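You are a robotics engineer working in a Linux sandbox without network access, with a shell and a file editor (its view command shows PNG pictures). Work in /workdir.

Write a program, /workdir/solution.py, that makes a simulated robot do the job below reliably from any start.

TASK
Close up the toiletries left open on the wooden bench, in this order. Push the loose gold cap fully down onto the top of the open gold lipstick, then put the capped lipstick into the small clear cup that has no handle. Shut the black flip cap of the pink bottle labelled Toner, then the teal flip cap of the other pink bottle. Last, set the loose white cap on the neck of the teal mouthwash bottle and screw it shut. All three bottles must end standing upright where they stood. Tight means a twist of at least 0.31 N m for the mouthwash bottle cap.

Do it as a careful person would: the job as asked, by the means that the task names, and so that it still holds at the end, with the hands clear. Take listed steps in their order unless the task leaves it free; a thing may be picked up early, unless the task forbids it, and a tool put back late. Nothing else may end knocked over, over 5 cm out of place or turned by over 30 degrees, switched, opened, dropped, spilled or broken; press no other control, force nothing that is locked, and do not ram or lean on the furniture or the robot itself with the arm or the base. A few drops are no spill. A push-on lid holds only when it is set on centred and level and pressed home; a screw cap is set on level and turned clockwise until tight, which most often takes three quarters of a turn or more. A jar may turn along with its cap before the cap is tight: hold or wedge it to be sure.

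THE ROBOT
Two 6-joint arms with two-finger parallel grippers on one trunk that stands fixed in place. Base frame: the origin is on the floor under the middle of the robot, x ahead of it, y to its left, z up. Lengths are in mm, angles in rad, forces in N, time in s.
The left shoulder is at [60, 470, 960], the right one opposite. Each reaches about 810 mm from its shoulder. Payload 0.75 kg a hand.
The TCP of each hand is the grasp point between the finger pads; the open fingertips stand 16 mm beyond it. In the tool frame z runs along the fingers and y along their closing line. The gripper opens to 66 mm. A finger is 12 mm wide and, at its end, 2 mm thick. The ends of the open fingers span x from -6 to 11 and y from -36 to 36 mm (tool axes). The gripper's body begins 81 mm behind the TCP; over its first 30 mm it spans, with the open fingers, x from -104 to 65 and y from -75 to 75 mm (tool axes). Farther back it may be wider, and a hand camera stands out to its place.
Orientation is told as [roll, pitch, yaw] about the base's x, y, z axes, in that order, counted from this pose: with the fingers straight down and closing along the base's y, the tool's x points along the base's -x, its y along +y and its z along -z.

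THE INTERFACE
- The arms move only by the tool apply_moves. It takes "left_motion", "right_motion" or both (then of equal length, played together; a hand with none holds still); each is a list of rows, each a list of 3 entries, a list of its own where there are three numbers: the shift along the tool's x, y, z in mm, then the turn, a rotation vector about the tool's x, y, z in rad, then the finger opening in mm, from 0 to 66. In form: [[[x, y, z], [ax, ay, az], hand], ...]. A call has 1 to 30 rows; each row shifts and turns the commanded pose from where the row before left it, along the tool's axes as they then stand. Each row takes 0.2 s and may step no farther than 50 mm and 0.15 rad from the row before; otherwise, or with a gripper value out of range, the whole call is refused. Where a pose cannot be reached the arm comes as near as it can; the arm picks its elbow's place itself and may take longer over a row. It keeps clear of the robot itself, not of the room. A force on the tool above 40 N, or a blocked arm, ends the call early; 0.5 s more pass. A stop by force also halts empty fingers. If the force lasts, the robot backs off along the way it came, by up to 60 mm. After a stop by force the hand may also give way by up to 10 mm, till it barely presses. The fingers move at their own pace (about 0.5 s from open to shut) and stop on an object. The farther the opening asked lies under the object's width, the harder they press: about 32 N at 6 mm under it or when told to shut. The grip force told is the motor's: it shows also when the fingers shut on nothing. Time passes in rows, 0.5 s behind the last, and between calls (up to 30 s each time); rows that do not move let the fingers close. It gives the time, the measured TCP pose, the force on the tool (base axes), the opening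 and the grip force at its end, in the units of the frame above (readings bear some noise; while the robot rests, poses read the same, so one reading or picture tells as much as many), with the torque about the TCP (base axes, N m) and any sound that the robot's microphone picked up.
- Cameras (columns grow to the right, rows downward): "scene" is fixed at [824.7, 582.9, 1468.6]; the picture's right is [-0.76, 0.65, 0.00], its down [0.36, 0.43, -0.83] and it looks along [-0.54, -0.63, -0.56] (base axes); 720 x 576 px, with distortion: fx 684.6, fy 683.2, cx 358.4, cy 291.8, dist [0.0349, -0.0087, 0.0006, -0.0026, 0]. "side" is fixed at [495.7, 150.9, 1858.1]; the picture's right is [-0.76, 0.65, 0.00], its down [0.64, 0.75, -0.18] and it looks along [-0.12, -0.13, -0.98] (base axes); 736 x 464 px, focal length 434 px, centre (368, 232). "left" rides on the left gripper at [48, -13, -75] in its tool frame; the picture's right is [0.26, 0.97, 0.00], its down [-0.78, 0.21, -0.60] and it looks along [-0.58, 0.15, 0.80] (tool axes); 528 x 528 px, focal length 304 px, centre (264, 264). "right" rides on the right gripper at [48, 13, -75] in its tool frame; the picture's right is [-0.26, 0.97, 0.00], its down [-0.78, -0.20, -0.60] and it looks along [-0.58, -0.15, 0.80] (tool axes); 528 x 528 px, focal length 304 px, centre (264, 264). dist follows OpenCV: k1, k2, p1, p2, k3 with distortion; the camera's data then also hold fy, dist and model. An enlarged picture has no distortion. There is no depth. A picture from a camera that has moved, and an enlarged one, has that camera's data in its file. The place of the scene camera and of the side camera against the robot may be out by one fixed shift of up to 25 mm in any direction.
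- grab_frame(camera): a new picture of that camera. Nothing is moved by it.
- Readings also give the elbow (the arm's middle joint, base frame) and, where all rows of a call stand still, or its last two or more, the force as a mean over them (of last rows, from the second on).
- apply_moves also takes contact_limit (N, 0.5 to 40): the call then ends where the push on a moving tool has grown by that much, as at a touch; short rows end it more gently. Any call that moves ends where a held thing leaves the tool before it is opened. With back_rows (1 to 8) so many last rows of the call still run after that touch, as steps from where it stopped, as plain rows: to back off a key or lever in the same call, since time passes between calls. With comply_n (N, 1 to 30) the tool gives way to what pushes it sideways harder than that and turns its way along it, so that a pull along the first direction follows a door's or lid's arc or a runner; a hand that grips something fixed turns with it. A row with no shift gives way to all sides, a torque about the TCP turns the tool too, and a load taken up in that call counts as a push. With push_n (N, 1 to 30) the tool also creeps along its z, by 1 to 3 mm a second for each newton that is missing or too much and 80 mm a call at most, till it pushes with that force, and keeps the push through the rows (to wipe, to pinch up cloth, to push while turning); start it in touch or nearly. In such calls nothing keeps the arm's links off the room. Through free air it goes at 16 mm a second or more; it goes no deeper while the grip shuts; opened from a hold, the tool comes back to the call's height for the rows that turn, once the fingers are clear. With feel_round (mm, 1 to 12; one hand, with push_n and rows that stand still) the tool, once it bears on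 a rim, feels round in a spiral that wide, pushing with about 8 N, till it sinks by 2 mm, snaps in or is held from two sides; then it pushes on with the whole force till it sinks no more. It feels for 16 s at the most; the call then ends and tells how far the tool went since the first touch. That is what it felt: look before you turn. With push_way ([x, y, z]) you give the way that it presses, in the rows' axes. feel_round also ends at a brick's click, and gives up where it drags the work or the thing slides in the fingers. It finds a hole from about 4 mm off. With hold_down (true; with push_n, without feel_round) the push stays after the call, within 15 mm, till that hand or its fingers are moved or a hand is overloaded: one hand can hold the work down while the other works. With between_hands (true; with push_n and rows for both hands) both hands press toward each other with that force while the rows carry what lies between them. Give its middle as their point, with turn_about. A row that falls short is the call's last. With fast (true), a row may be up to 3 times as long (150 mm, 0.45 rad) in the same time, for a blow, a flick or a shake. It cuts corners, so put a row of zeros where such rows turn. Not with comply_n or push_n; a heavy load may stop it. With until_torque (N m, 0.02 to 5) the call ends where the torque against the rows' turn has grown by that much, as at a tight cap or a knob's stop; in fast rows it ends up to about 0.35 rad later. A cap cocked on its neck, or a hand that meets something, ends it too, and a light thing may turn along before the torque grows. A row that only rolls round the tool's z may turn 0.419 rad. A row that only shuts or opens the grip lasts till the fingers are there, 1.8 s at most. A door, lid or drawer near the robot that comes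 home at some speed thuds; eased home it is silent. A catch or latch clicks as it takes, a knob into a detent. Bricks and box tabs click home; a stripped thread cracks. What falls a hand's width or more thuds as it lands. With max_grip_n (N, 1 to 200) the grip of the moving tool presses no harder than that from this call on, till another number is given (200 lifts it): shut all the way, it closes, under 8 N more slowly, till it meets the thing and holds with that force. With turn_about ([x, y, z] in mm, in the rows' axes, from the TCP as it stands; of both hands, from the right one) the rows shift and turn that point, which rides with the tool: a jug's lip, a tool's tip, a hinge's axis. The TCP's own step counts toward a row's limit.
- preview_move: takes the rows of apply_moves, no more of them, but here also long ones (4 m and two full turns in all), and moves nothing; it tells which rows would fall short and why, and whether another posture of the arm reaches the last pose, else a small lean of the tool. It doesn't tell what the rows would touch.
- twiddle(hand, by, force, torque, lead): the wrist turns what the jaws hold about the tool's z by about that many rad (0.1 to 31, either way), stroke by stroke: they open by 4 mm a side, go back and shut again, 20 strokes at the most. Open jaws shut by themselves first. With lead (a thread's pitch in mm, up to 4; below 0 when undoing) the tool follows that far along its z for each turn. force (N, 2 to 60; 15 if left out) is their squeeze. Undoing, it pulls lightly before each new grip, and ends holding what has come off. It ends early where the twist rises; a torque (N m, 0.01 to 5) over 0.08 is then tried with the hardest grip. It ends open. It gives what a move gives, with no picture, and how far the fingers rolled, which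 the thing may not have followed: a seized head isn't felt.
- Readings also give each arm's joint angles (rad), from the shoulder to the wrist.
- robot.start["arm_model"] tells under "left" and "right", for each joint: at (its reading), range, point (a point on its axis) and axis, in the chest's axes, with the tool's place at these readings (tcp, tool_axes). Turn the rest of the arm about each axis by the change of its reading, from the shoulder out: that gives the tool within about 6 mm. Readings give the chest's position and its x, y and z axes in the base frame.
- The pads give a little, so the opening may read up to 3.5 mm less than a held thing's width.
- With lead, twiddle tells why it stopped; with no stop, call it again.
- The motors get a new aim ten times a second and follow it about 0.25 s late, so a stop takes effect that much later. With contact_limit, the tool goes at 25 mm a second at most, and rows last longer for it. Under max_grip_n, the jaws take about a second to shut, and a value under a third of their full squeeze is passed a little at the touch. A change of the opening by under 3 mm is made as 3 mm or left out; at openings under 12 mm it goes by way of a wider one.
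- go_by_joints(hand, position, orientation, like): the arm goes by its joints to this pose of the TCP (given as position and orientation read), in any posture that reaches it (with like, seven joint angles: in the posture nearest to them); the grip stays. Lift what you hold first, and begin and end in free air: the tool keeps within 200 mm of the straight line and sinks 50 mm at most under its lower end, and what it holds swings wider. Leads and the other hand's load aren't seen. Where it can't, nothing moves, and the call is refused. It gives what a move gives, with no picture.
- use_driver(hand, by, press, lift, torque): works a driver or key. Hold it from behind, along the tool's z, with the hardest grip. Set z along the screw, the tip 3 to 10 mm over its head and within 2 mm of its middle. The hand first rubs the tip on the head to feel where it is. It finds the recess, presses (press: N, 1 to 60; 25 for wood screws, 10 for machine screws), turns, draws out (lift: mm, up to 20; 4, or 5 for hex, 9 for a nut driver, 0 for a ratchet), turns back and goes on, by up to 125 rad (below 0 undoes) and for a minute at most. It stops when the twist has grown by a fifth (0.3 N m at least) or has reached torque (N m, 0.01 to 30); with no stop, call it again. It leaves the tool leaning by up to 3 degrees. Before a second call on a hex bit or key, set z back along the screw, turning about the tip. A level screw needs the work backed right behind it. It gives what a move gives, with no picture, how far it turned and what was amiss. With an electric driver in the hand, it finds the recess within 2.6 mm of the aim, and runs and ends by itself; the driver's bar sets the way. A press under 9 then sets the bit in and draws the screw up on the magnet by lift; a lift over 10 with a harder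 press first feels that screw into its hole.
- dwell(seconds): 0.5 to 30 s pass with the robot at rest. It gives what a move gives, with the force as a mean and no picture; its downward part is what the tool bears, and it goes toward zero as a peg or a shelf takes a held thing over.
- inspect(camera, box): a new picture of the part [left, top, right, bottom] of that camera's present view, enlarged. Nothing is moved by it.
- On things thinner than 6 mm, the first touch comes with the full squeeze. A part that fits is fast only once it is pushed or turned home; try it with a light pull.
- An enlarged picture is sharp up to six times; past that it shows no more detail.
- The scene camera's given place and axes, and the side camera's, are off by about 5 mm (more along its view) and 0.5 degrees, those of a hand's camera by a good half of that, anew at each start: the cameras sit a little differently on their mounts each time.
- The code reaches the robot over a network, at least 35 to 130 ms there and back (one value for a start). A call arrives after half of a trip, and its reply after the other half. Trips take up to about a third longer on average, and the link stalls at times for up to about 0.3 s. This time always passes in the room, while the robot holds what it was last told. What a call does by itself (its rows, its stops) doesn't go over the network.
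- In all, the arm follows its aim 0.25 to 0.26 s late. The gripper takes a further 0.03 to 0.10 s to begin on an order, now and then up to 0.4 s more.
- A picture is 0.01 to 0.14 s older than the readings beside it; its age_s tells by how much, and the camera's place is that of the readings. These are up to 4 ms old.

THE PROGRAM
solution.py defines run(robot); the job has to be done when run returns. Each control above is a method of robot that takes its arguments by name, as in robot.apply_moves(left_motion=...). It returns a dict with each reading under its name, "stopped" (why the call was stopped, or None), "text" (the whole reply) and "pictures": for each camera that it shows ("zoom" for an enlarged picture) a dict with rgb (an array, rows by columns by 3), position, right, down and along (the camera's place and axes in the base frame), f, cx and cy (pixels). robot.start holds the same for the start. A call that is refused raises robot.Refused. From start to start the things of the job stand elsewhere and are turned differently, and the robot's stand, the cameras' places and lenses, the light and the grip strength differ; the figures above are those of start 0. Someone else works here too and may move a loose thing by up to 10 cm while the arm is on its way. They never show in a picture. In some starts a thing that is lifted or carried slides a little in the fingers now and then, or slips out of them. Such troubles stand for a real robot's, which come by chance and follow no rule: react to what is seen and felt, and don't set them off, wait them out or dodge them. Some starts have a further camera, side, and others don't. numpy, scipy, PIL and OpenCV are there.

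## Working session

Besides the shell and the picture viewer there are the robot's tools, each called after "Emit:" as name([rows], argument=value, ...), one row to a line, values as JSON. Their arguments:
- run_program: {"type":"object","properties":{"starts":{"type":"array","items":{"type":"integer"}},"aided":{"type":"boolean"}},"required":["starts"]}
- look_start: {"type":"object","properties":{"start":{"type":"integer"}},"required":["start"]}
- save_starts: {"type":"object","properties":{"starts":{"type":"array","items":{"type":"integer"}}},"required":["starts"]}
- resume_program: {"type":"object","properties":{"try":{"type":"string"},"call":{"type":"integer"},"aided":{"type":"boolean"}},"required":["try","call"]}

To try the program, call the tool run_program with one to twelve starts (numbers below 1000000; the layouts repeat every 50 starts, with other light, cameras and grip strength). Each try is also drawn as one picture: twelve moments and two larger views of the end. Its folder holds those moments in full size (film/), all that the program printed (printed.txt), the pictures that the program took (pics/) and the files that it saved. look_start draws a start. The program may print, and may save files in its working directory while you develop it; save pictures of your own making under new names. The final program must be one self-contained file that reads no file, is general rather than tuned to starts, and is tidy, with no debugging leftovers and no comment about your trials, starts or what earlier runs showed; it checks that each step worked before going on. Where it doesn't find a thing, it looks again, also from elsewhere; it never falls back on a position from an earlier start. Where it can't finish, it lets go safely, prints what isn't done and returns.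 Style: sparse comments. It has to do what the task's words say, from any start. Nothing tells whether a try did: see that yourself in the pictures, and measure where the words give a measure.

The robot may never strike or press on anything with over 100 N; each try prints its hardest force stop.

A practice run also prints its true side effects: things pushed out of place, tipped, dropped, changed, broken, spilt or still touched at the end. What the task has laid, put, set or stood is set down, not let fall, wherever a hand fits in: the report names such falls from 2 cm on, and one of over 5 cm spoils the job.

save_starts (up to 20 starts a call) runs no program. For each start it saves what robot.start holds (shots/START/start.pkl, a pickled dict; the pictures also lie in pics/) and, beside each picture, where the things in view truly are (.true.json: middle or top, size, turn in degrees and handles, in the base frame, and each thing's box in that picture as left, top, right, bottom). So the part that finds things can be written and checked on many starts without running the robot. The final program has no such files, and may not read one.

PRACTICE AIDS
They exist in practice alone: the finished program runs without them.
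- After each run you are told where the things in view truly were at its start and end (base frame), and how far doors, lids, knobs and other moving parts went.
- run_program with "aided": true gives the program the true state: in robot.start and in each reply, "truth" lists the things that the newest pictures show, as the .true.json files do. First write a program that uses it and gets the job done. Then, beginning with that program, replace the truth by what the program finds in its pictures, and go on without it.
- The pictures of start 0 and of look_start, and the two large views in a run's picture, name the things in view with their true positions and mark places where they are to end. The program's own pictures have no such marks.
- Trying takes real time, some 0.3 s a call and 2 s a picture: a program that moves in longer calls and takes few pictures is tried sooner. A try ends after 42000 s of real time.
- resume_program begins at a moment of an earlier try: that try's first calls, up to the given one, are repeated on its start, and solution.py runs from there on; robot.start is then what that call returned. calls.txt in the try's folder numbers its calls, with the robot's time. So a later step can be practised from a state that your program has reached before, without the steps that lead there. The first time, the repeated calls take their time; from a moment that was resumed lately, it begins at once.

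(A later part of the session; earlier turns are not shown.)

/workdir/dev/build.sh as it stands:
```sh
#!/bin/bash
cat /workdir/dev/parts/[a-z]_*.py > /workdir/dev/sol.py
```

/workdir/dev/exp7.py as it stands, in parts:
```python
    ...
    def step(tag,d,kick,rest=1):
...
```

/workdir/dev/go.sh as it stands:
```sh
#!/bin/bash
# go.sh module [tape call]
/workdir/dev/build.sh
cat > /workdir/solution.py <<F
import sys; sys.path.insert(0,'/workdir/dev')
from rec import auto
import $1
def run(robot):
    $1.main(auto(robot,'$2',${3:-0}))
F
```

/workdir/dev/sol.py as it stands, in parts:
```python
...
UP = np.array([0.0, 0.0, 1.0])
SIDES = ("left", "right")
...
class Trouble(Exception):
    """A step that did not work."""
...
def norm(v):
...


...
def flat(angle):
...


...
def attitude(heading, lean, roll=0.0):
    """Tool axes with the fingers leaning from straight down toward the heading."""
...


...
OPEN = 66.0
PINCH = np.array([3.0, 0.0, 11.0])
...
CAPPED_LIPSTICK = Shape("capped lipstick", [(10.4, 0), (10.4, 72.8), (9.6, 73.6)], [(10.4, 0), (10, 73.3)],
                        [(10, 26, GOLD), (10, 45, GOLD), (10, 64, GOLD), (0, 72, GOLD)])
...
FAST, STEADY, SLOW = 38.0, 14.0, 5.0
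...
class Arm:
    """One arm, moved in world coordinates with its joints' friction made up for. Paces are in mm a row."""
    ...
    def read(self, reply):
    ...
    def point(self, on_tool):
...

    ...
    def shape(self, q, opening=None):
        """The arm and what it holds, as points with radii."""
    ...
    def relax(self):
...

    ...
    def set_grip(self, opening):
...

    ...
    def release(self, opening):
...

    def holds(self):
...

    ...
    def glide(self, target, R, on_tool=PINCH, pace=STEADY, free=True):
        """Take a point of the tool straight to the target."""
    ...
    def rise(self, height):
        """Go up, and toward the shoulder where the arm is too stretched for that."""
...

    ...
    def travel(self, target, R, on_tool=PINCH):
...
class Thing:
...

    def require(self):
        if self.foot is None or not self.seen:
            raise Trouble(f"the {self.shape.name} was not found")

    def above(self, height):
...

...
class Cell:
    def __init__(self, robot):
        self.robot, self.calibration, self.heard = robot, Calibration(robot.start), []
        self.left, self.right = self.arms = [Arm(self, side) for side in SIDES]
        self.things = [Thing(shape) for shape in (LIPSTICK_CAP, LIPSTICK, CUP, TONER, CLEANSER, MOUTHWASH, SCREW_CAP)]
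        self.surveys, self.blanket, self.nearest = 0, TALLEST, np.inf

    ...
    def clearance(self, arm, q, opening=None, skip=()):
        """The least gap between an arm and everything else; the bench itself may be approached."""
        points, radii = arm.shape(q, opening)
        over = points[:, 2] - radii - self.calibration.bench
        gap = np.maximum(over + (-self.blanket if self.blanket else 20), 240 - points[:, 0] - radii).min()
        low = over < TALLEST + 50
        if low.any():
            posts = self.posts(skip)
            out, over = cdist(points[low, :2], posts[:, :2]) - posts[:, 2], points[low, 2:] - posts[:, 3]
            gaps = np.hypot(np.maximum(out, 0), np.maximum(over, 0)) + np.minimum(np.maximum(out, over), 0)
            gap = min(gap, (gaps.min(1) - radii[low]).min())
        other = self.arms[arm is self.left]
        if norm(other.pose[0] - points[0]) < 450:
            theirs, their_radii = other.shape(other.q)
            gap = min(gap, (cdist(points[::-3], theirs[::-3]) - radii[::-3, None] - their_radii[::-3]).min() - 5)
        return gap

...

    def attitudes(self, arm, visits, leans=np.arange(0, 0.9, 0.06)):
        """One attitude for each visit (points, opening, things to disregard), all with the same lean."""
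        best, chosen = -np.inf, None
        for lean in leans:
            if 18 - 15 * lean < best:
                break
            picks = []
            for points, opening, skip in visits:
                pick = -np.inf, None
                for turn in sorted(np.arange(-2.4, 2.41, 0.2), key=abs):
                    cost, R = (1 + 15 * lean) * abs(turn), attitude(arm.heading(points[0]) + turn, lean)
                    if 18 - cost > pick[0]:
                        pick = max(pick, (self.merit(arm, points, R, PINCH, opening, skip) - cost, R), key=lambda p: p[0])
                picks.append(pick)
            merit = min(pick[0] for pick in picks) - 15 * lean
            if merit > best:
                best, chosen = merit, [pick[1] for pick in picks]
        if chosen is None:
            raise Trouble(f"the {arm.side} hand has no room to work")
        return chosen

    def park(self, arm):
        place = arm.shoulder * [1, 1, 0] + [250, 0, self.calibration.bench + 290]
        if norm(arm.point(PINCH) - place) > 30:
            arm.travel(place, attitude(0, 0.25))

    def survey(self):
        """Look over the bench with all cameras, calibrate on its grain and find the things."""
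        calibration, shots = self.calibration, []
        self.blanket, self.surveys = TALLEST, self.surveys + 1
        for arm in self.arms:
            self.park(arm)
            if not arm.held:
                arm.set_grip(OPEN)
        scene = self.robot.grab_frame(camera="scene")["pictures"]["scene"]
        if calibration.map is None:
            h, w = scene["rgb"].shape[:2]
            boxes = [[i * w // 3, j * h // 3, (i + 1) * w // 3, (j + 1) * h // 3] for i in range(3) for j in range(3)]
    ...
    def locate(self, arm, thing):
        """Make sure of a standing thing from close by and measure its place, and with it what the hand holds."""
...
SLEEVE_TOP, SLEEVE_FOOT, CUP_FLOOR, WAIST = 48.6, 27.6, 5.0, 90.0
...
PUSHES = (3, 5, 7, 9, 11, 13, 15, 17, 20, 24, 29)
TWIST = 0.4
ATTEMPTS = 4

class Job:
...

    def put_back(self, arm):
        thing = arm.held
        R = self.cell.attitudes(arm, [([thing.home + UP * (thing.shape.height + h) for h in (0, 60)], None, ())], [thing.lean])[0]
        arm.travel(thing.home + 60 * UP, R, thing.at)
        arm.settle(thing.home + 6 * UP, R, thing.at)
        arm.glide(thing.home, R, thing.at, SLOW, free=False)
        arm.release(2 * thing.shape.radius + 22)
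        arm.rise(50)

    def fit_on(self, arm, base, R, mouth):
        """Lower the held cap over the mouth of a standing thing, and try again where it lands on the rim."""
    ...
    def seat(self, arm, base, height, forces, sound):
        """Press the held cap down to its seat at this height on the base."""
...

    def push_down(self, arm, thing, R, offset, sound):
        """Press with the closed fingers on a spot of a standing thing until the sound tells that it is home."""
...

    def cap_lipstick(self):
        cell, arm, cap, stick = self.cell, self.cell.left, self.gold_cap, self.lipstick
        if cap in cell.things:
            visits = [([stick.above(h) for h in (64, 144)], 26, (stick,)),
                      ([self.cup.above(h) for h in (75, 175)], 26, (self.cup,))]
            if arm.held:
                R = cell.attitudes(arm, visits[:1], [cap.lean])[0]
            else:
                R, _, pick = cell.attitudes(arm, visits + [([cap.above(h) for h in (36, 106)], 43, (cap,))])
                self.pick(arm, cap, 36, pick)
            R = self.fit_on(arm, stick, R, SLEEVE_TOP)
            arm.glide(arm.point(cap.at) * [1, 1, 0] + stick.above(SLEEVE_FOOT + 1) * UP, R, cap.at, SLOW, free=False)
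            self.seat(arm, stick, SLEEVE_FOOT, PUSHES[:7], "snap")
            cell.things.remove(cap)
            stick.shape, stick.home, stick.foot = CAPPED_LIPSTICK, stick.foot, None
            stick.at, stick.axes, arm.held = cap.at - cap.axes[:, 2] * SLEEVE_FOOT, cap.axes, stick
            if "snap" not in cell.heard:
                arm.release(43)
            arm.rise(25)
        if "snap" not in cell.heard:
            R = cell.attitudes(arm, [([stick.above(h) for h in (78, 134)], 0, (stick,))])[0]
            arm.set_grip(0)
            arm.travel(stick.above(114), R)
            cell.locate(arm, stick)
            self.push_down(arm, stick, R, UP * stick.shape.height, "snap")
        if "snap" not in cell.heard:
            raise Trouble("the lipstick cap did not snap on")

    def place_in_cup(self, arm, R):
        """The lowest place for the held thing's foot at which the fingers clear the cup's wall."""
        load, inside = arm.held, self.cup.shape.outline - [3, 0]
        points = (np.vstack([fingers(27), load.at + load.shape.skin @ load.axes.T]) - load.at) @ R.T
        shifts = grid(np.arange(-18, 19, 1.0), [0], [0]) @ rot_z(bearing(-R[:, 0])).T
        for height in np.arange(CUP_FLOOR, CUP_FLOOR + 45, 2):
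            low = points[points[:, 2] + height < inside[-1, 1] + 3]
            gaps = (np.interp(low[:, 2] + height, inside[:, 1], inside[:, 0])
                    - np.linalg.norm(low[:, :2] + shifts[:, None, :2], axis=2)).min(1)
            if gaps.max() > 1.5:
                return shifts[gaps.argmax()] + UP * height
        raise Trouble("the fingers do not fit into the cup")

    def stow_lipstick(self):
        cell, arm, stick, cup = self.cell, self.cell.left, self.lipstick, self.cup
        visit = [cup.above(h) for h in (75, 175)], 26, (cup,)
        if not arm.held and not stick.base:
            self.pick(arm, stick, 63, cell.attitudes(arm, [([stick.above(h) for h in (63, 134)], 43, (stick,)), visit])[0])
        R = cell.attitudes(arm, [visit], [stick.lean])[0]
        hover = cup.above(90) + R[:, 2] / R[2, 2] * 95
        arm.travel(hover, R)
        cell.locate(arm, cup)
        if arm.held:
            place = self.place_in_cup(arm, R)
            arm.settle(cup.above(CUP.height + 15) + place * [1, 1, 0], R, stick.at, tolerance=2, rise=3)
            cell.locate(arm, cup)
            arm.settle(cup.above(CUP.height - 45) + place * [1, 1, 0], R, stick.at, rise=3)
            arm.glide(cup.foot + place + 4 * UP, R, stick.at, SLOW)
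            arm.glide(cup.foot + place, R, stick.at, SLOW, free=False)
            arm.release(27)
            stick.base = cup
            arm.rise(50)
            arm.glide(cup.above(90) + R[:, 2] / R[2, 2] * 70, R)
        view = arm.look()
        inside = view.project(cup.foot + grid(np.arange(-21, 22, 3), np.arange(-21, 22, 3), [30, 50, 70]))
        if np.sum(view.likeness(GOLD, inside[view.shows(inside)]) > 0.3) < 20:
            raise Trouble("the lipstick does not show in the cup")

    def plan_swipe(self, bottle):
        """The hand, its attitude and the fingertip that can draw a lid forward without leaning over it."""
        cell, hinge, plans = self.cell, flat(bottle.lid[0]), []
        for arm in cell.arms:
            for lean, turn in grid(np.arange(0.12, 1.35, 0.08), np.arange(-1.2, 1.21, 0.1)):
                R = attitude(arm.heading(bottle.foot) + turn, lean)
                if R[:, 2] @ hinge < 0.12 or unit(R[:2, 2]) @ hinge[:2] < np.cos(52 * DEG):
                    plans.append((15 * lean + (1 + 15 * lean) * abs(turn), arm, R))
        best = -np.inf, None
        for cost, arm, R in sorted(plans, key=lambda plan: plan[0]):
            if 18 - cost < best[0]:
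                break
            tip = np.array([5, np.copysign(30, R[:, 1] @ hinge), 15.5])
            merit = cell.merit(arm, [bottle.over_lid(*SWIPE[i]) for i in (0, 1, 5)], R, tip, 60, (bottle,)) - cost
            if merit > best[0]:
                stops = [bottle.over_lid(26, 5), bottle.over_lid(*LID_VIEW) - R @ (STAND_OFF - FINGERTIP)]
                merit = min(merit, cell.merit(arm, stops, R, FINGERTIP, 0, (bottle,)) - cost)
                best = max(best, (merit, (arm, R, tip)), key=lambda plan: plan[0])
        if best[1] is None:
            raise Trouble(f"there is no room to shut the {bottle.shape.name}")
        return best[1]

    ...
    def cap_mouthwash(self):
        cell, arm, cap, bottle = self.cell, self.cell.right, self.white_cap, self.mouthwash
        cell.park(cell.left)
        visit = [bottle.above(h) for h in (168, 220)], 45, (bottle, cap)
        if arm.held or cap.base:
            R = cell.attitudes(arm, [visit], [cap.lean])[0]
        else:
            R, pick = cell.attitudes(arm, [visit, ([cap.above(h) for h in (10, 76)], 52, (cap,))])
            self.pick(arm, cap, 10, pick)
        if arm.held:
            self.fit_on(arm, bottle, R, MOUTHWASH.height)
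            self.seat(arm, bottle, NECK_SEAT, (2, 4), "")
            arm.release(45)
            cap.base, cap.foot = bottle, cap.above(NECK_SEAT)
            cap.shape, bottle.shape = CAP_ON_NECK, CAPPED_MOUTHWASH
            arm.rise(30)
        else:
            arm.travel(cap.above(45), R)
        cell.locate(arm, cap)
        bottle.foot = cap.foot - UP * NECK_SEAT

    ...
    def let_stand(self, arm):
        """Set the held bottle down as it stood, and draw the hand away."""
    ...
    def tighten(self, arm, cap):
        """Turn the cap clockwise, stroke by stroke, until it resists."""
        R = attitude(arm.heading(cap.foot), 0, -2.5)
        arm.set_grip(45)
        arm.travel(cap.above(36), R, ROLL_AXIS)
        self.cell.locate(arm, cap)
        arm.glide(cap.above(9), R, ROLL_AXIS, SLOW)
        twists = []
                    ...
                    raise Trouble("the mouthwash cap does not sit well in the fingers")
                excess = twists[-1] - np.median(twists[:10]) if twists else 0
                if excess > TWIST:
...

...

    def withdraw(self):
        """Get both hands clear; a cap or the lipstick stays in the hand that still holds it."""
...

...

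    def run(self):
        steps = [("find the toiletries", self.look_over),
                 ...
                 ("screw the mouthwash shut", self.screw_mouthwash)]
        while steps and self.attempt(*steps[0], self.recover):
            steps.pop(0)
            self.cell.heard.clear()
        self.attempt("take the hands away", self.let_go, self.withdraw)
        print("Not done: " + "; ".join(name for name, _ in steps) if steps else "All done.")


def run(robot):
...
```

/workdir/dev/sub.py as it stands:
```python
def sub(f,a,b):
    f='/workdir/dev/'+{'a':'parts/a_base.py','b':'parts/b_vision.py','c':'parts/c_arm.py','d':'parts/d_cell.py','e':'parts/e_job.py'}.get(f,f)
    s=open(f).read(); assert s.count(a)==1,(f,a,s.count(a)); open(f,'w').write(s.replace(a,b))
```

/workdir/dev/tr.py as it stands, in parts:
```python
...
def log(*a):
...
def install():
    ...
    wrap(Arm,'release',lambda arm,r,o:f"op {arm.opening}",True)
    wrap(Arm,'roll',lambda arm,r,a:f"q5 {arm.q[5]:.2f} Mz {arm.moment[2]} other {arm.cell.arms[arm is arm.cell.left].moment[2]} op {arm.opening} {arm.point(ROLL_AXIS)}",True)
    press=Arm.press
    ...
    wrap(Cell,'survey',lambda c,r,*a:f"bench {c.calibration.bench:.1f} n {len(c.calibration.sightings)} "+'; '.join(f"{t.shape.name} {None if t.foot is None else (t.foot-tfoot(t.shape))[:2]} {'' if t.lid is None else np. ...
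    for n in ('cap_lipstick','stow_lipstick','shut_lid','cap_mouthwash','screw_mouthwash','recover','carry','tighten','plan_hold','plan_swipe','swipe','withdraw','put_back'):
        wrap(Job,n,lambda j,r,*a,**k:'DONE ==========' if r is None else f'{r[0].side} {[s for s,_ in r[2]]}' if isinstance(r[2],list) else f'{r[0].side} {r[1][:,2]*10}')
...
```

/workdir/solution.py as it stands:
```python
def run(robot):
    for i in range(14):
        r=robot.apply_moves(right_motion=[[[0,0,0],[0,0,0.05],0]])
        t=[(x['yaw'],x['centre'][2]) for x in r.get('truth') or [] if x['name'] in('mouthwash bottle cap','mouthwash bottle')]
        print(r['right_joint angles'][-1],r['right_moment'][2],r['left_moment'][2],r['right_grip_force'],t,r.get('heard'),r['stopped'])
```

```bash
cd /workdir/dev; cp -r parts parts_v4; python - <<'E'
from sub import sub
sub('d','''    def attitudes(self, arm, visits, leans=np.arange(0, 0.9, 0.06)):
        """One attitude for each visit (points, opening, things to disregard), all with the same lean."""
        best, chosen = -np.inf, None
        for lean in leans:
''','''    def attitudes(self, arm, visits):
        """One attitude for each visit (points, opening, things to disregard), all with the same lean, or None."""
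        best, chosen = -np.inf, None
        for lean in [arm.held.lean] if arm.held else np.arange(0, 0.9, 0.06):
''')
sub('d','''        if chosen is None:
            raise Trouble(f"the {arm.side} hand has no room to work")
        return chosen

    def park(self, arm):
        place = arm.shoulder * [1, 1, 0] + [250, 0, self.calibration.bench + 290]
        if norm(arm.point(PINCH) - place) > 30:
            arm.travel(place, attitude(0, 0.25))
''','''        return chosen

    def plan(self, visits, later=()):
        """A hand and its attitudes for these visits; if possible such that it can go on to the later ones."""
        for tour in ([*visits, *later], visits):
            nearest = sorted(self.arms, key=lambda arm: max(norm(visit[0][0] - arm.shoulder) for visit in tour))
            for arm in [arm for arm in self.arms if arm.held] or nearest:
                chosen = self.attitudes(arm, tour)
                if chosen:
                    return arm, *chosen[:len(visits)]
        raise Trouble("no hand has room to work")

    def park(self, *arms):
        for arm in arms:
            place = arm.shoulder * [1, 1, 0] + [250, 0, self.calibration.bench + 290]
            if norm(arm.point(PINCH) - place) > 30:
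                arm.travel(place, attitude(0, 0.25))
''')
sub('d','''        self.left, self.right = self.arms = [Arm(self, side) for side in SIDES]''','''        self.arms = [Arm(self, side) for side in SIDES]''')
sub('d','''self.arms[arm is self.left]''','''self.arms[arm is self.arms[0]]''')
sub('d','''    def require(self):''','''    def visit(self, heights, opening, *others):
        return [self.above(height) for height in heights], opening, (self, *others)

    def require(self):''')
sub('tr.py','arm is arm.cell.left','arm is arm.cell.arms[0]')
s=open('parts/e_job.py').read()
a=s.index('    def cap_lipstick'); b=s.index('    def place_in_cup')
s=s[:a]+'''    def cap_lipstick(self):
        cell, cap, stick = self.cell, self.gold_cap, self.lipstick
        if cap in cell.things:
            if cap.at is None:
                arm, pick, R = cell.plan([cap.visit((36, 106), 43), stick.visit((64, 144), 26)], [self.cup.visit((75, 175), 26)])
                self.pick(arm, cap, 36, pick)
            else:
                arm, R = cell.plan([stick.visit((64, 144), 26)])
            R = self.fit_on(arm, stick, R, SLEEVE_TOP)
            arm.glide(arm.point(cap.at) * [1, 1, 0] + stick.above(SLEEVE_FOOT + 1) * UP, R, cap.at, SLOW, free=False)
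            self.seat(arm, stick, SLEEVE_FOOT, PUSHES[:7], "snap")
            cell.things.remove(cap)
            stick.shape, stick.home, stick.foot = CAPPED_LIPSTICK, stick.foot, None
            stick.at, stick.axes, arm.held = cap.at - cap.axes[:, 2] * SLEEVE_FOOT, cap.axes, stick
            if "snap" not in cell.heard:
                arm.release(43)
            arm.rise(25)
        if "snap" not in cell.heard:
            cell.park(*cell.arms)
            arm, R = cell.plan([stick.visit((78, 134), 0)])
            arm.set_grip(0)
            arm.travel(stick.above(114), R)
            cell.locate(arm, stick)
            self.push_down(arm, stick, R, UP * stick.shape.height, "snap")
            cell.park(arm)
        if "snap" not in cell.heard:
            raise Trouble("the lipstick cap did not snap on")

'''+s[b:]
open('parts/e_job.py','w').write(s)
sub('e','''        cell, arm, stick, cup = self.cell, self.cell.left, self.lipstick, self.cup
        visit = [cup.above(h) for h in (75, 175)], 26, (cup,)
        if not arm.held and not stick.base:
            self.pick(arm, stick, 63, cell.attitudes(arm, [([stick.above(h) for h in (63, 134)], 43, (stick,)), visit])[0])
        R = cell.attitudes(arm, [visit], [stick.lean])[0]
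        hover = cup.above(90) + R[:, 2] / R[2, 2] * 95
        arm.travel(hover, R)
''','''        cell, stick, cup = self.cell, self.lipstick, self.cup
        visit = cup.visit((75, 175), 26)
        if stick.at is None and not stick.base:
            arm, pick, _ = cell.plan([stick.visit((63, 134), 43), visit])
            self.pick(arm, stick, 63, pick)
        arm, R = cell.plan([visit])
        arm.travel(cup.above(90) + R[:, 2] / R[2, 2] * 95, R)
''')
sub('e','''tolerance=2, rise=3)
            cell.locate(arm, cup)
''','''tolerance=2, rise=3)
''')
sub('e','''    def put_back(self, arm):
        thing = arm.held
        R = self.cell.attitudes(arm, [([thing.home + UP * (thing.shape.height + h) for h in (0, 60)], None, ())], [thing.lean])[0]
''','''    def put_back(self, thing):
        arm, R = self.cell.plan([([thing.home + UP * (thing.shape.height + h) for h in (0, 60)], None, ())])
''')
sub('e','''        arm.release(2 * thing.shape.radius + 22)
        arm.rise(50)
''','''        arm.release(2 * thing.shape.radius + 22)
        arm.rise(50)
        self.cell.park(arm)
''')
sub('e','''            return
        for arm in cell.arms:
            cell.park(arm)
''','''            return
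        cell.park(*cell.arms)
''')
sub('e','''        cell, arm, cap, bottle = self.cell, self.cell.right, self.white_cap, self.mouthwash
        cell.park(cell.left)
        visit = [bottle.above(h) for h in (168, 220)], 45, (bottle, cap)
        if arm.held or cap.base:
            R = cell.attitudes(arm, [visit], [cap.lean])[0]
        else:
            R, pick = cell.attitudes(arm, [visit, ([cap.above(h) for h in (10, 76)], 52, (cap,))])
            self.pick(arm, cap, 10, pick)
''','''        cell, cap, bottle = self.cell, self.white_cap, self.mouthwash
        cell.park(*cell.arms)
        visit = bottle.visit((168, 220), 45, cap)
        if cap.at is None and not cap.base:
            arm, pick, R = cell.plan([cap.visit((10, 76), 52), visit])
            self.pick(arm, cap, 10, pick)
        else:
            arm, R = cell.plan([visit])
''')
sub('e','''excess = twists[-1] - np.median(twists[:10]) if twists else 0''','''excess = twists[-1] - min(np.median(twists[:10]), 0.1) if twists else 0''')
sub('e','''        for arm in cell.arms:
            cell.park(arm)
        holder, turner''','''        cell.park(*cell.arms)
        holder, turner''')
s=open('parts/e_job.py').read()
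a=s.index('    def withdraw'); b=s.index('    def run(self)')
s=s[:a]+'''    def withdraw(self, empty):
        """Get both hands clear; a cap or the lipstick stays in the hand that holds it unless that is to be empty."""
        for arm in sorted(self.cell.arms, key=lambda arm: arm.held is self.mouthwash):
            arm.load = 0.0
            if not arm.holds():
                arm.release(min(max(arm.opening + 12, 27), OPEN))
            if arm.held is self.mouthwash:
                self.let_stand(arm)
            elif self.cell.clearance(arm, arm.q) < 15:
                arm.relax()
                arm.rise(40)
            self.cell.park(arm)
        for arm in self.cell.arms:
            if empty and arm.held:
                self.put_back(arm.held)

    def attempt(self, name, step):
        for count in range(ATTEMPTS):
            try:
                if count:
                    self.withdraw(empty=count % 2 == 0)
                    self.cell.survey()
                step()
                return True
            except (Trouble, self.cell.robot.Refused) as trouble:
                print(f"{name}: {trouble}")
        return False

    def finish(self):
        for _ in range(ATTEMPTS):
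            try:
                return self.withdraw(empty=True)
            except (Trouble, self.cell.robot.Refused) as trouble:
                print(f"take the hands away: {trouble}")

'''+s[b:]
open('parts/e_job.py','w').write(s)
sub('e','''self.attempt(*steps[0], self.recover):''','''self.attempt(*steps[0]):''')
sub('e','''        self.attempt("take the hands away", self.let_go, self.withdraw)
''','''        self.finish()
''')
sub('e','ATTEMPTS = 4','ATTEMPTS = 5')
E
./build.sh; python -m pyflakes sol.py 2>/dev/null; cat plan3.py
```

```text
from plan1 import *
for i in range(int(sys.argv[1]),int(sys.argv[2])):
    job,cell=setup(L[i]); t=time.time(); out=[str(i)]
    cell.things.remove(job.gold_cap); cell.things.remove(job.lipstick)
    for b in (job.toner,job.cleanser):
        try:
            arm,R,tip=job.plan_swipe(b); q=arm.solve(b.over_lid(*SWIPE[1]),R,tip)
            out+=[str(b.foot[:2].round()),arm.side[0]+d(arm,R,b.foot),f"psi{np.arccos(unit(R[:2,2])@flat(b.lid[0])[:2])/DEG:.0f} q2 {q[2]:.2f}",'' if arm.solve(b.over_lid(17,35),R,FINGERTIP+[0,0,60]) is not None else 'NOVIEW']
        except Trouble as e: out.append(str(e))
        b.lid=(b.lid[0],0)
    job.white_cap.foot=job.mouthwash.above(NECK_SEAT); job.mouthwash.home=job.mouthwash.foot
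    try:
        h,tu,way=job.plan_hold(); out+=[h.side]+[d(h,R,s)+str((s-job.mouthwash.foot)[:2]) for s,R in way]
    except Trouble as e: out.append(str(e))
    print(*out,f'{time.time()-t:.0f}s',flush=True)
```

```bash
cd /workdir/dev; cat > ev.py <<'E'
"""emulated troubles"""
import tr, sol
from tr import *
def shove(cell,thing,rng):
    posts=cell.posts((thing,))
    for _ in range(200):
        f=thing.foot+flat(rng.uniform(0,6.3))*rng.uniform(25,100)
        if (cdist([f[:2]],posts[:,:2])-posts[:,2]).min()>thing.shape.radius+35 and f[0]>320 and norm(f-thing.foot)>0 and f[0]<560:
            log('EVENT believed place of',thing.shape.name,'shifted by',f-thing.foot); thing.foot=f; return
def before(name,count,act):
    f=getattr(Job,name); left=[count]
    def g(job,*a,**k):
        if left[0]>0 and act(job,*a) is not False: left[0]-=1
        return f(job,*a,**k)
    setattr(Job,name,g)
def main(rb):
    rng=np.random.default_rng(1)
    key=int(rb.start['left_position'][0]*10+rb.start['right_position'][1]*10)
    import os
    mode=int(os.getcwd().split('start')[-1])%4 if 'start' in os.getcwd() else key%4
    print('mode',mode,os.getcwd())
    if mode==0:
        before('cap_lipstick',1,lambda j:shove(j.cell,j.gold_cap,rng))
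        before('fit_on',2,lambda j,arm,base,*a:shove(j.cell,base,rng))
    if mode==1:
        seat=Job.seat
        Job.seat=lambda j,arm,base,h,forces,sound:seat(j,arm,base,h,(0.5,) if sound else forces,sound)
        before('shut_lid',1,lambda j,b:shove(j.cell,b,rng))
    if mode==2:
        before('stow_lipstick',2,lambda j:shove(j.cell,j.cup,rng))
        before('screw_mouthwash',1,lambda j:shove(j.cell,j.mouthwash,rng))
    if mode==3:
        before('fit_on',2,lambda j,arm,base,*a:shove(j.cell,base,rng) if base is j.mouthwash else False)
        roll=Arm.roll; n=[0]
        def r(arm,a):
            n[0]+=1
            if n[0]==25: raise Trouble('EVENT in tighten')
            return roll(arm,a)
        Arm.roll=r
    tr.main(rb)
E
sed -i "s/'recover',//" tr.py; ./go.sh ev; python -c "import ev"
```

```text
(no output)
```

Emit:
run_program(starts=[1000,2001,3002,4003,5004,6005,7006,8007], aided=true)

```text
start 1000: the program ran to its end; ended at 886 s after 406 calls; force stops 0; side effects: none; picture: runs/035_start1000/film.png
truly, at the start (base frame, mm): lipstick middle [403.0, 67.0, 884.0], turned -78.0 degrees; rinsing cup middle [539.0, 305.0, 898.0], turned -80.0 degrees; toner bottle lid middle [563.0, 30.0, 1009.0], turned to 100.0 degrees (shut 0.0, open 150.0); cleanser bottle lid middle [496.0, -200.0, 1016.0], turned to 100.0 degrees (shut 0.0, open 150.0); mouthwash bottle middle [332.0, -113.0, 934.0], turned -174.0 degrees; mouthwash bottle cap middle [380.0, -190.0, 858.0], turned 90.0 degrees; lipstick cap middle [420.0, 220.0, 873.0], turned 90.0 degrees; cleanser bottle middle [520.0, -200.0, 924.0], turned 90.0 degrees; toner bottle middle [540.0, 30.0, 921.0], turned -90.0 degrees; bath thermometer power button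 middle [585.0, 172.0, 865.0], slid to -0.0 (shut 0.0, open 2.0); bath thermometer middle [585.0, 90.0, 857.0], turned -90.0 degrees; nail buffer middle [610.0, -110.0, 861.0], turned 82.0 degrees
truly, at the end (base frame, mm): lipstick middle [540.0, 304.0, 889.0], turned -47.0 degrees; rinsing cup middle [539.0, 305.0, 898.0], turned -80.0 degrees; toner bottle lid middle [539.0, 30.0, 995.0], turned to -0.0 degrees (shut 0.0, open 150.0); cleanser bottle lid middle [521.0, -200.0, 1002.0], turned to 0.0 degrees (shut 0.0, open 150.0); mouthwash bottle middle [333.0, -114.0, 934.0], turned -174.0 degrees; lipstick cap middle [540.0, 304.0, 906.0], turned 110.0 degrees; mouthwash bottle cap middle [333.0, -114.0, 1014.0], turned -178.0 degrees; cleanser bottle middle [520.0, -200.0, 925.0], turned 90.0 degrees; rechargeable battery middle [600.0, -577.0, 857.0], turned 90.0 degrees; bangle middle [620.0, 435.0, 853.0], turned 90.0 degrees; bangle middle [620.0, 510.0, 853.0], turned 90.0 degrees; rechargeable battery middle [600.0, -603.0, 857.0], turned 90.0 degrees; blusher brush middle [600.0, -340.0, 863.0], turned 95.0 degrees; rechargeable battery middle [600.0, -629.0, 857.0], turned 90.0 degrees
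truly, parts that move: toner bottle lid turns from 0 (shut) to 150 (open) degrees: 100 at the start, -0 to 100 on the way, -0 at the end; cleanser bottle lid turns from 0 (shut) to 150 (open) degrees: 100 at the start, 0 to 100 on the way, 0 at the end; bath thermometer power button slides from 0 (shut) to 2 (open) mm: -0 at the start, -0 to -0 on the way, -0 at the end; wax heater dial turns from 0 (shut) to 140 (open) degrees: 0 at the start, 0 to 0 on the way, 0 at the end; label printer print button slides from 0 (shut) to 2 (open) mm: -0 at the start, -0 to -0 on the way, -0 at the end; steriliser box start button slides from 0 (shut) to 2 (open) mm: -0 at the start, -0 to -0 on the way, -0 at the end; brush washer power button slides from 0 (shut) to 2 (open) mm: -0 at the start, -0 to -0 on the way, -0 at the end; steriliser box lid turns from 0 (shut) to 105 (open) degrees: -0 at the start, -0 to -0 on the way, -0 at the end
mode 0 /workdir/runs/035_start1000
cap the lipstick: the lipstick cap does not show where it was
cap the lipstick: the lipstick does not show where it was
cap the lipstick: the lipstick does not show where it was
All done.

start 2001: the program ran to its end; ended at 694 s after 361 calls; force stops 0; side effects: none; picture: runs/035_start2001/film.png
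truly, at the start (base frame, mm): lipstick middle [522.0, 58.0, 884.0], turned 151.0 degrees; rinsing cup middle [523.0, 277.0, 898.0], turned -149.0 degrees; toner bottle lid middle [613.0, -20.0, 1009.0], turned to 100.0 degrees (shut 0.0, open 150.0); cleanser bottle lid middle [546.0, -250.0, 1016.0], turned to 100.0 degrees (shut 0.0, open 150.0); mouthwash bottle middle [394.0, 2.0, 934.0], turned -107.0 degrees; mouthwash bottle cap middle [430.0, -240.0, 858.0], turned 90.0 degrees; lipstick cap middle [470.0, 170.0, 873.0], turned 90.0 degrees; cleanser bottle middle [570.0, -250.0, 924.0], turned 90.0 degrees; toner bottle middle [590.0, -20.0, 921.0], turned -90.0 degrees
truly, at the end (base frame, mm): lipstick middle [536.0, 270.0, 889.0], turned 170.0 degrees; rinsing cup middle [523.0, 277.0, 898.0], turned -149.0 degrees; toner bottle lid middle [589.0, -20.0, 995.0], turned to -0.0 degrees (shut 0.0, open 150.0); cleanser bottle lid middle [571.0, -250.0, 1002.0], turned to -0.0 degrees (shut 0.0, open 150.0); mouthwash bottle middle [395.0, 0.0, 934.0], turned -110.0 degrees; lipstick cap middle [536.0, 270.0, 906.0], turned 92.0 degrees; cleanser bottle middle [570.0, -250.0, 924.0], turned 90.0 degrees
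truly, parts that move: toner bottle lid turns from 0 (shut) to 150 (open) degrees: 100 at the start, -0 to 100 on the way, -0 at the end; cleanser bottle lid turns from 0 (shut) to 150 (open) degrees: 100 at the start, -0 to 100 on the way, -0 at the end; bath thermometer power button slides from 0 (shut) to 2 (open) mm: -0 at the start, -0 to -0 on the way, -0 at the end; wax heater dial turns from 0 (shut) to 140 (open) degrees: 0 at the start, 0 to 0 on the way, 0 at the end; label printer print button slides from 0 (shut) to 2 (open) mm: -0 at the start, -0 to -0 on the way, -0 at the end; steriliser box start button slides from 0 (shut) to 2 (open) mm: -0 at the start, -0 to -0 on the way, -0 at the end; brush washer power button slides from 0 (shut) to 2 (open) mm: -0 at the start, -0 to -0 on the way, -0 at the end; steriliser box lid turns from 0 (shut) to 105 (open) degrees: -0 at the start, -0 to -0 on the way, -0 at the end
mode 1 /workdir/runs/035_start2001
shut the toner: the toner bottle does not show where it was
All done.

start 3002: the program ran to its end; ended at 1013 s after 461 calls; force stops 0; side effects: none; picture: runs/035_start3002/film.png
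truly, at the start (base frame, mm): lipstick middle [366.0, 93.0, 884.0], turned 58.0 degrees; rinsing cup middle [536.0, 259.0, 898.0], turned -135.0 degrees; toner bottle lid middle [613.0, -20.0, 1009.0], turned to 100.0 degrees (shut 0.0, open 150.0); cleanser bottle lid middle [546.0, -250.0, 1016.0], turned to 100.0 degrees (shut 0.0, open 150.0); mouthwash bottle middle [515.0, -47.0, 934.0], turned 21.0 degrees; mouthwash bottle cap middle [430.0, -240.0, 858.0], turned 90.0 degrees; lipstick cap middle [470.0, 170.0, 873.0], turned 90.0 degrees; cleanser bottle middle [570.0, -250.0, 924.0], turned 90.0 degrees; toner bottle middle [590.0, -20.0, 921.0], turned -90.0 degrees
truly, at the end (base frame, mm): lipstick middle [542.0, 257.0, 889.0], turned 85.0 degrees; rinsing cup middle [536.0, 260.0, 898.0], turned -136.0 degrees; toner bottle lid middle [589.0, -20.0, 995.0], turned to -0.0 degrees (shut 0.0, open 150.0); cleanser bottle lid middle [571.0, -250.0, 1002.0], turned to -0.0 degrees (shut 0.0, open 150.0); mouthwash bottle middle [513.0, -45.0, 934.0], turned 22.0 degrees; lipstick cap middle [542.0, 257.0, 906.0], turned 103.0 degrees; cleanser bottle middle [570.0, -250.0, 924.0], turned 90.0 degrees
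truly, parts that move: toner bottle lid turns from 0 (shut) to 150 (open) degrees: 100 at the start, -0 to 100 on the way, -0 at the end; cleanser bottle lid turns from 0 (shut) to 150 (open) degrees: 100 at the start, -0 to 100 on the way, -0 at the end; bath thermometer power button slides from 0 (shut) to 2 (open) mm: -0 at the start, -0 to -0 on the way, -0 at the end; wax heater dial turns from 0 (shut) to 140 (open) degrees: 0 at the start, 0 to 0 on the way, 0 at the end; label printer print button slides from 0 (shut) to 2 (open) mm: -0 at the start, -0 to -0 on the way, -0 at the end; steriliser box start button slides from 0 (shut) to 2 (open) mm: -0 at the start, -0 to -0 on the way, -0 at the end; ultrasonic cleaner start button slides from 0 (shut) to 2 (open) mm: -0 at the start, -0 to -0 on the way, -0 at the end; brush washer power button slides from 0 (shut) to 2 (open) mm: -0 at the start, -0 to -0 on the way, -0 at the end
mode 2 /workdir/runs/035_start3002
put the lipstick into the cup: the rinsing cup does not show where it was
put the lipstick into the cup: the rinsing cup does not show where it was
screw the mouthwash shut: the mouthwash bottle does not show where it was
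All done.

start 4003: the program ran to its end; ended at 1039 s after 482 calls; force stops 0; side effects: none; picture: runs/035_start4003/film.png
truly, at the start (base frame, mm): lipstick middle [506.0, 89.0, 884.0], turned 38.0 degrees; rinsing cup middle [488.0, 249.0, 898.0], turned -176.0 degrees; toner bottle lid middle [563.0, -70.0, 1009.0], turned to 100.0 degrees (shut 0.0, open 150.0); cleanser bottle lid middle [496.0, -300.0, 1016.0], turned to 100.0 degrees (shut 0.0, open 150.0); mouthwash bottle middle [504.0, -186.0, 934.0], turned 60.0 degrees; mouthwash bottle cap middle [380.0, -290.0, 858.0], turned 90.0 degrees; cleanser bottle middle [520.0, -300.0, 924.0], turned 90.0 degrees; toner bottle middle [540.0, -70.0, 921.0], turned -90.0 degrees; bangle middle [620.0, 410.0, 853.0], turned 90.0 degrees; press-on nail stand middle [630.0, 550.0, 861.0], turned -90.0 degrees; bangle middle [620.0, 335.0, 853.0], turned 90.0 degrees; press-on nail stand middle [630.0, 680.0, 861.0], turned -90.0 degrees; finger ring middle [695.0, 375.0, 852.0], turned 90.0 degrees; nail buffer middle [610.0, -210.0, 861.0], turned 82.0 degrees; gel brush middle [700.0, 590.0, 856.0], turned 94.0 degrees; lipstick cap middle [420.0, 120.0, 873.0], turned 90.0 degrees
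truly, at the end (base frame, mm): lipstick middle [501.0, 243.0, 889.0], turned 52.0 degrees; rinsing cup middle [488.0, 249.0, 898.0], turned -176.0 degrees; toner bottle lid middle [539.0, -70.0, 995.0], turned to -0.0 degrees (shut 0.0, open 150.0); cleanser bottle lid middle [521.0, -300.0, 1002.0], turned to -0.0 degrees (shut 0.0, open 150.0); mouthwash bottle middle [497.0, -195.0, 934.0], turned 63.0 degrees; cleanser bottle middle [520.0, -300.0, 925.0], turned 90.0 degrees; mouthwash bottle cap middle [497.0, -195.0, 1014.0], turned -165.0 degrees; lipstick cap middle [501.0, 243.0, 906.0], turned 106.0 degrees; blusher brush middle [600.0, -440.0, 863.0], turned 95.0 degrees; bangle middle [620.0, 410.0, 853.0], turned 90.0 degrees; press-on nail stand middle [630.0, 550.0, 861.0], turned -90.0 degrees; bangle middle [620.0, 335.0, 853.0], turned 90.0 degrees
truly, parts that move: toner bottle lid turns from 0 (shut) to 150 (open) degrees: 100 at the start, -0 to 100 on the way, -0 at the end; cleanser bottle lid turns from 0 (shut) to 150 (open) degrees: 100 at the start, -0 to 100 on the way, -0 at the end; bath thermometer power button slides from 0 (shut) to 2 (open) mm: -0 at the start, -0 to -0 on the way, -0 at the end; wax heater dial turns from 0 (shut) to 140 (open) degrees: 0 at the start, 0 to 0 on the way, 0 at the end; steriliser box start button slides from 0 (shut) to 2 (open) mm: -0 at the start, -0 to -0 on the way, -0 at the end; label printer print button slides from 0 (shut) to 2 (open) mm: -0 at the start, -0 to -0 on the way, -0 at the end; steriliser box lid turns from 0 (shut) to 105 (open) degrees: -0 at the start, -0 to -0 on the way, -0 at the end; brush washer power button slides from 0 (shut) to 2 (open) mm: -0 at the start, -0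 to -0 on the way, -0 at the end
mode 3 /workdir/runs/035_start4003
set the cap on the mouthwash: the mouthwash bottle does not show where it was
set the cap on the mouthwash: the mouthwash bottle does not show where it was
screw the mouthwash shut: EVENT in tighten
All done.

start 5004: the program ran to its end; ended at 933 s after 447 calls; force stops 0; side effects: none; picture: runs/035_start5004/film.png
truly, at the start (base frame, mm): lipstick middle [487.0, 49.0, 884.0], turned 28.0 degrees; rinsing cup middle [489.0, 233.0, 898.0], turned -171.0 degrees; toner bottle lid middle [563.0, -20.0, 1009.0], turned to 100.0 degrees (shut 0.0, open 150.0); cleanser bottle lid middle [496.0, -250.0, 1016.0], turned to 100.0 degrees (shut 0.0, open 150.0); mouthwash bottle middle [383.0, -30.0, 934.0], turned -140.0 degrees; lipstick cap middle [420.0, 170.0, 873.0], turned 90.0 degrees; mouthwash bottle cap middle [380.0, -240.0, 858.0], turned 90.0 degrees; toner bottle middle [540.0, -20.0, 921.0], turned -90.0 degrees; cleanser bottle middle [520.0, -250.0, 924.0], turned 90.0 degrees; bath thermometer power button middle [585.0, 122.0, 865.0], slid to -0.0 (shut 0.0, open 2.0); bath thermometer middle [585.0, 40.0, 857.0], turned -90.0 degrees; nail buffer middle [610.0, -160.0, 861.0], turned 82.0 degrees
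truly, at the end (base frame, mm): lipstick middle [497.0, 227.0, 889.0], turned 44.0 degrees; rinsing cup middle [489.0, 233.0, 898.0], turned -171.0 degrees; toner bottle lid middle [539.0, -20.0, 995.0], turned to -0.0 degrees (shut 0.0, open 150.0); cleanser bottle lid middle [521.0, -250.0, 1002.0], turned to -0.0 degrees (shut 0.0, open 150.0); mouthwash bottle middle [381.0, -32.0, 934.0], turned -140.0 degrees; cleanser bottle middle [520.0, -250.0, 925.0], turned 90.0 degrees; lipstick cap middle [497.0, 227.0, 906.0], turned 45.0 degrees; blusher brush middle [600.0, -390.0, 863.0], turned 95.0 degrees; bangle middle [620.0, 460.0, 853.0], turned 90.0 degrees; bangle middle [620.0, 385.0, 853.0], turned 90.0 degrees; rechargeable battery middle [600.0, -627.0, 857.0], turned 90.0 degrees; rechargeable battery middle [600.0, -653.0, 857.0], turned 90.0 degrees
truly, parts that move: toner bottle lid turns from 0 (shut) to 150 (open) degrees: 100 at the start, -0 to 100 on the way, -0 at the end; cleanser bottle lid turns from 0 (shut) to 150 (open) degrees: 100 at the start, -0 to 100 on the way, -0 at the end; bath thermometer power button slides from 0 (shut) to 2 (open) mm: -0 at the start, -0 to -0 on the way, -0 at the end; wax heater dial turns from 0 (shut) to 140 (open) degrees: 0 at the start, 0 to 0 on the way, 0 at the end; label printer print button slides from 0 (shut) to 2 (open) mm: -0 at the start, -0 to -0 on the way, -0 at the end; steriliser box start button slides from 0 (shut) to 2 (open) mm: -0 at the start, -0 to -0 on the way, -0 at the end; brush washer power button slides from 0 (shut) to 2 (open) mm: -0 at the start, -0 to -0 on the way, -0 at the end; steriliser box lid turns from 0 (shut) to 105 (open) degrees: -0 at the start, -0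 to -0 on the way, -0 at the end
mode 0 /workdir/runs/035_start5004
cap the lipstick: the lipstick cap does not show where it was
cap the lipstick: the lipstick does not show where it was
cap the lipstick: the lipstick does not show where it was
All done.

start 6005: the program ran to its end; ended at 759 s after 399 calls; force stops 0; side effects: none; picture: runs/035_start6005/film.png
truly, at the start (base frame, mm): lipstick middle [525.0, 95.0, 884.0], turned 10.0 degrees; rinsing cup middle [372.0, 276.0, 898.0], turned 11.0 degrees; toner bottle lid middle [563.0, -20.0, 1009.0], turned to 100.0 degrees (shut 0.0, open 150.0); cleanser bottle lid middle [496.0, -250.0, 1016.0], turned to 100.0 degrees (shut 0.0, open 150.0); mouthwash bottle middle [487.0, -91.0, 934.0], turned 172.0 degrees; lipstick cap middle [420.0, 170.0, 873.0], turned 90.0 degrees; mouthwash bottle cap middle [380.0, -240.0, 858.0], turned 90.0 degrees; toner bottle middle [540.0, -20.0, 921.0], turned -90.0 degrees; cleanser bottle middle [520.0, -250.0, 924.0], turned 90.0 degrees; bath thermometer power button middle [585.0, 122.0, 865.0], slid to -0.0 (shut 0.0, open 2.0); bath thermometer middle [585.0, 40.0, 857.0], turned -90.0 degrees; nail buffer middle [610.0, -160.0, 861.0], turned 82.0 degrees
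truly, at the end (base frame, mm): lipstick middle [379.0, 271.0, 889.0], turned 17.0 degrees; rinsing cup middle [372.0, 276.0, 898.0], turned 12.0 degrees; toner bottle lid middle [539.0, -20.0, 995.0], turned to -0.0 degrees (shut 0.0, open 150.0); cleanser bottle lid middle [520.0, -250.0, 1002.0], turned to -0.0 degrees (shut 0.0, open 150.0); mouthwash bottle middle [482.0, -93.0, 934.0], turned 173.0 degrees; lipstick cap middle [379.0, 271.0, 906.0], turned 73.0 degrees; cleanser bottle middle [520.0, -250.0, 925.0], turned 90.0 degrees; blusher brush middle [600.0, -390.0, 863.0], turned 95.0 degrees; bangle middle [620.0, 460.0, 853.0], turned 90.0 degrees; rechargeable battery middle [600.0, -627.0, 857.0], turned 90.0 degrees; mouthwash bottle cap middle [482.0, -93.0, 1014.0], turned -160.0 degrees; bangle middle [620.0, 385.0, 853.0], turned 90.0 degrees; rechargeable battery middle [600.0, -653.0, 857.0], turned 90.0 degrees
truly, parts that move: toner bottle lid turns from 0 (shut) to 150 (open) degrees: 100 at the start, -0 to 100 on the way, -0 at the end; cleanser bottle lid turns from 0 (shut) to 150 (open) degrees: 100 at the start, -0 to 100 on the way, -0 at the end; bath thermometer power button slides from 0 (shut) to 2 (open) mm: -0 at the start, -0 to -0 on the way, -0 at the end; wax heater dial turns from 0 (shut) to 140 (open) degrees: 0 at the start, 0 to 0 on the way, 0 at the end; label printer print button slides from 0 (shut) to 2 (open) mm: -0 at the start, -0 to -0 on the way, -0 at the end; steriliser box start button slides from 0 (shut) to 2 (open) mm: -0 at the start, -0 to -0 on the way, -0 at the end; brush washer power button slides from 0 (shut) to 2 (open) mm: -0 at the start, -0 to -0 on the way, -0 at the end; steriliser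 box lid turns from 0 (shut) to 105 (open) degrees: -0 at the start, -0 to -0 on the way, -0 at the end
mode 1 /workdir/runs/035_start6005
shut the toner: the toner bottle does not show where it was
All done.

start 7006: the program ran to its end; ended at 975 s after 454 calls; force stops 0; side effects: none; picture: runs/035_start7006/film.png
truly, at the start (base frame, mm): lipstick middle [390.0, -1.0, 884.0], turned -125.0 degrees; rinsing cup middle [453.0, 289.0, 898.0], turned 117.0 degrees; toner bottle lid middle [613.0, -70.0, 1009.0], turned to 100.0 degrees (shut 0.0, open 150.0); cleanser bottle lid middle [546.0, -300.0, 1016.0], turned to 100.0 degrees (shut 0.0, open 150.0); mouthwash bottle middle [503.0, -206.0, 934.0], turned 11.0 degrees; lipstick cap middle [470.0, 120.0, 873.0], turned 90.0 degrees; mouthwash bottle cap middle [430.0, -290.0, 858.0], turned 90.0 degrees; cleanser bottle middle [570.0, -300.0, 924.0], turned 90.0 degrees; toner bottle middle [590.0, -70.0, 921.0], turned -90.0 degrees; bath thermometer power button middle [635.0, 72.0, 865.0], slid to -0.0 (shut 0.0, open 2.0)
truly, at the end (base frame, mm): lipstick middle [460.0, 286.0, 889.0], turned -95.0 degrees; rinsing cup middle [453.0, 289.0, 898.0], turned 117.0 degrees; toner bottle lid middle [589.0, -70.0, 995.0], turned to -0.0 degrees (shut 0.0, open 150.0); cleanser bottle lid middle [570.0, -300.0, 1002.0], turned to -0.0 degrees (shut 0.0, open 150.0); mouthwash bottle middle [503.0, -204.0, 934.0], turned 11.0 degrees; lipstick cap middle [460.0, 286.0, 906.0], turned 106.0 degrees; mouthwash bottle cap middle [503.0, -204.0, 1014.0], turned -140.0 degrees; cleanser bottle middle [570.0, -300.0, 925.0], turned 90.0 degrees
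truly, parts that move: toner bottle lid turns from 0 (shut) to 150 (open) degrees: 100 at the start, -0 to 100 on the way, -0 at the end; cleanser bottle lid turns from 0 (shut) to 150 (open) degrees: 100 at the start, 0 to 100 on the way, -0 at the end; bath thermometer power button slides from 0 (shut) to 2 (open) mm: -0 at the start, -0 to -0 on the way, -0 at the end; wax heater dial turns from 0 (shut) to 140 (open) degrees: 0 at the start, 0 to 0 on the way, 0 at the end; label printer print button slides from 0 (shut) to 2 (open) mm: -0 at the start, -0 to -0 on the way, -0 at the end; steriliser box start button slides from 0 (shut) to 2 (open) mm: -0 at the start, -0 to -0 on the way, -0 at the end; ultrasonic cleaner start button slides from 0 (shut) to 2 (open) mm: -0 at the start, -0 to -0 on the way, -0 at the end; brush washer power button slides from 0 (shut) to 2 (open) mm: -0 at the start, -0 to -0 on the way, -0 at the end
mode 2 /workdir/runs/035_start7006
put the lipstick into the cup: the rinsing cup does not show where it was
put the lipstick into the cup: the rinsing cup does not show where it was
screw the mouthwash shut: the mouthwash bottle does not show where it was
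All done.

start 8007: the program ran to its end; ended at 698 s after 308 calls; force stops 0; side effects: none; picture: runs/035_start8007/film.png
truly, at the start (base frame, mm): lipstick middle [520.0, 127.0, 884.0], turned -97.0 degrees; rinsing cup middle [490.0, 329.0, 898.0], turned -34.0 degrees; toner bottle lid middle [563.0, -20.0, 1009.0], turned to 100.0 degrees (shut 0.0, open 150.0); cleanser bottle lid middle [496.0, -250.0, 1016.0], turned to 100.0 degrees (shut 0.0, open 150.0); mouthwash bottle middle [434.0, -147.0, 934.0], turned -56.0 degrees; lipstick cap middle [420.0, 170.0, 873.0], turned 90.0 degrees; mouthwash bottle cap middle [380.0, -240.0, 858.0], turned 90.0 degrees; cleanser bottle middle [520.0, -250.0, 924.0], turned 90.0 degrees; toner bottle middle [540.0, -20.0, 921.0], turned -90.0 degrees; bath thermometer power button middle [585.0, 122.0, 865.0], slid to -0.0 (shut 0.0, open 2.0); bath thermometer middle [585.0, 40.0, 857.0], turned -90.0 degrees
truly, at the end (base frame, mm): lipstick middle [500.0, 326.0, 889.0], turned -78.0 degrees; rinsing cup middle [490.0, 329.0, 898.0], turned -34.0 degrees; toner bottle lid middle [539.0, -20.0, 995.0], turned to -0.0 degrees (shut 0.0, open 150.0); cleanser bottle lid middle [520.0, -250.0, 1002.0], turned to -0.0 degrees (shut 0.0, open 150.0); mouthwash bottle middle [434.0, -147.0, 934.0], turned -56.0 degrees; lipstick cap middle [500.0, 326.0, 906.0], turned 113.0 degrees; mouthwash bottle cap middle [407.0, -270.0, 858.0], turned -30.0 degrees; cleanser bottle middle [520.0, -250.0, 925.0], turned 90.0 degrees; blusher brush middle [600.0, -390.0, 863.0], turned 95.0 degrees; bangle middle [620.0, 460.0, 853.0], turned 90.0 degrees; bangle middle [620.0, 385.0, 853.0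], turned 90.0 degrees; rechargeable battery middle [600.0, -627.0, 857.0], turned 90.0 degrees
truly, parts that move: toner bottle lid turns from 0 (shut) to 150 (open) degrees: 100 at the start, -0 to 100 on the way, -0 at the end; cleanser bottle lid turns from 0 (shut) to 150 (open) degrees: 100 at the start, -0 to 100 on the way, -0 at the end; bath thermometer power button slides from 0 (shut) to 2 (open) mm: -0 at the start, -0 to -0 on the way, -0 at the end; wax heater dial turns from 0 (shut) to 140 (open) degrees: 0 at the start, 0 to 0 on the way, 0 at the end; label printer print button slides from 0 (shut) to 2 (open) mm: -0 at the start, -0 to -0 on the way, -0 at the end; steriliser box start button slides from 0 (shut) to 2 (open) mm: -0 at the start, -0 to -0 on the way, -0 at the end; brush washer power button slides from 0 (shut) to 2 (open) mm: -0 at the start, -0 to -0 on the way, -0 at the end; steriliser box lid turns from 0 (shut) to 105 (open) degrees: -0 at the start, -0 to -0 on the way, -0 at the end
mode 3 /workdir/runs/035_start8007
set the cap on the mouthwash: the mouthwash bottle does not show where it was
set the cap on the mouthwash: the mouthwash bottle does not show where it was
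   [219] stopped: stopped in row 5 (right hand): the held thing left the tool; the commanded pose is now the measured one
set the cap on the mouthwash: the right arm was stopped: stopped in row 5 (right hand): the held thing left the tool; the commanded pose is now the measured one
set the cap on the mouthwash: the mouthwash bottle cap does not show where it was
set the cap on the mouthwash: no hand has room to work
Not done: set the cap on the mouthwash; screw the mouthwash shut
```

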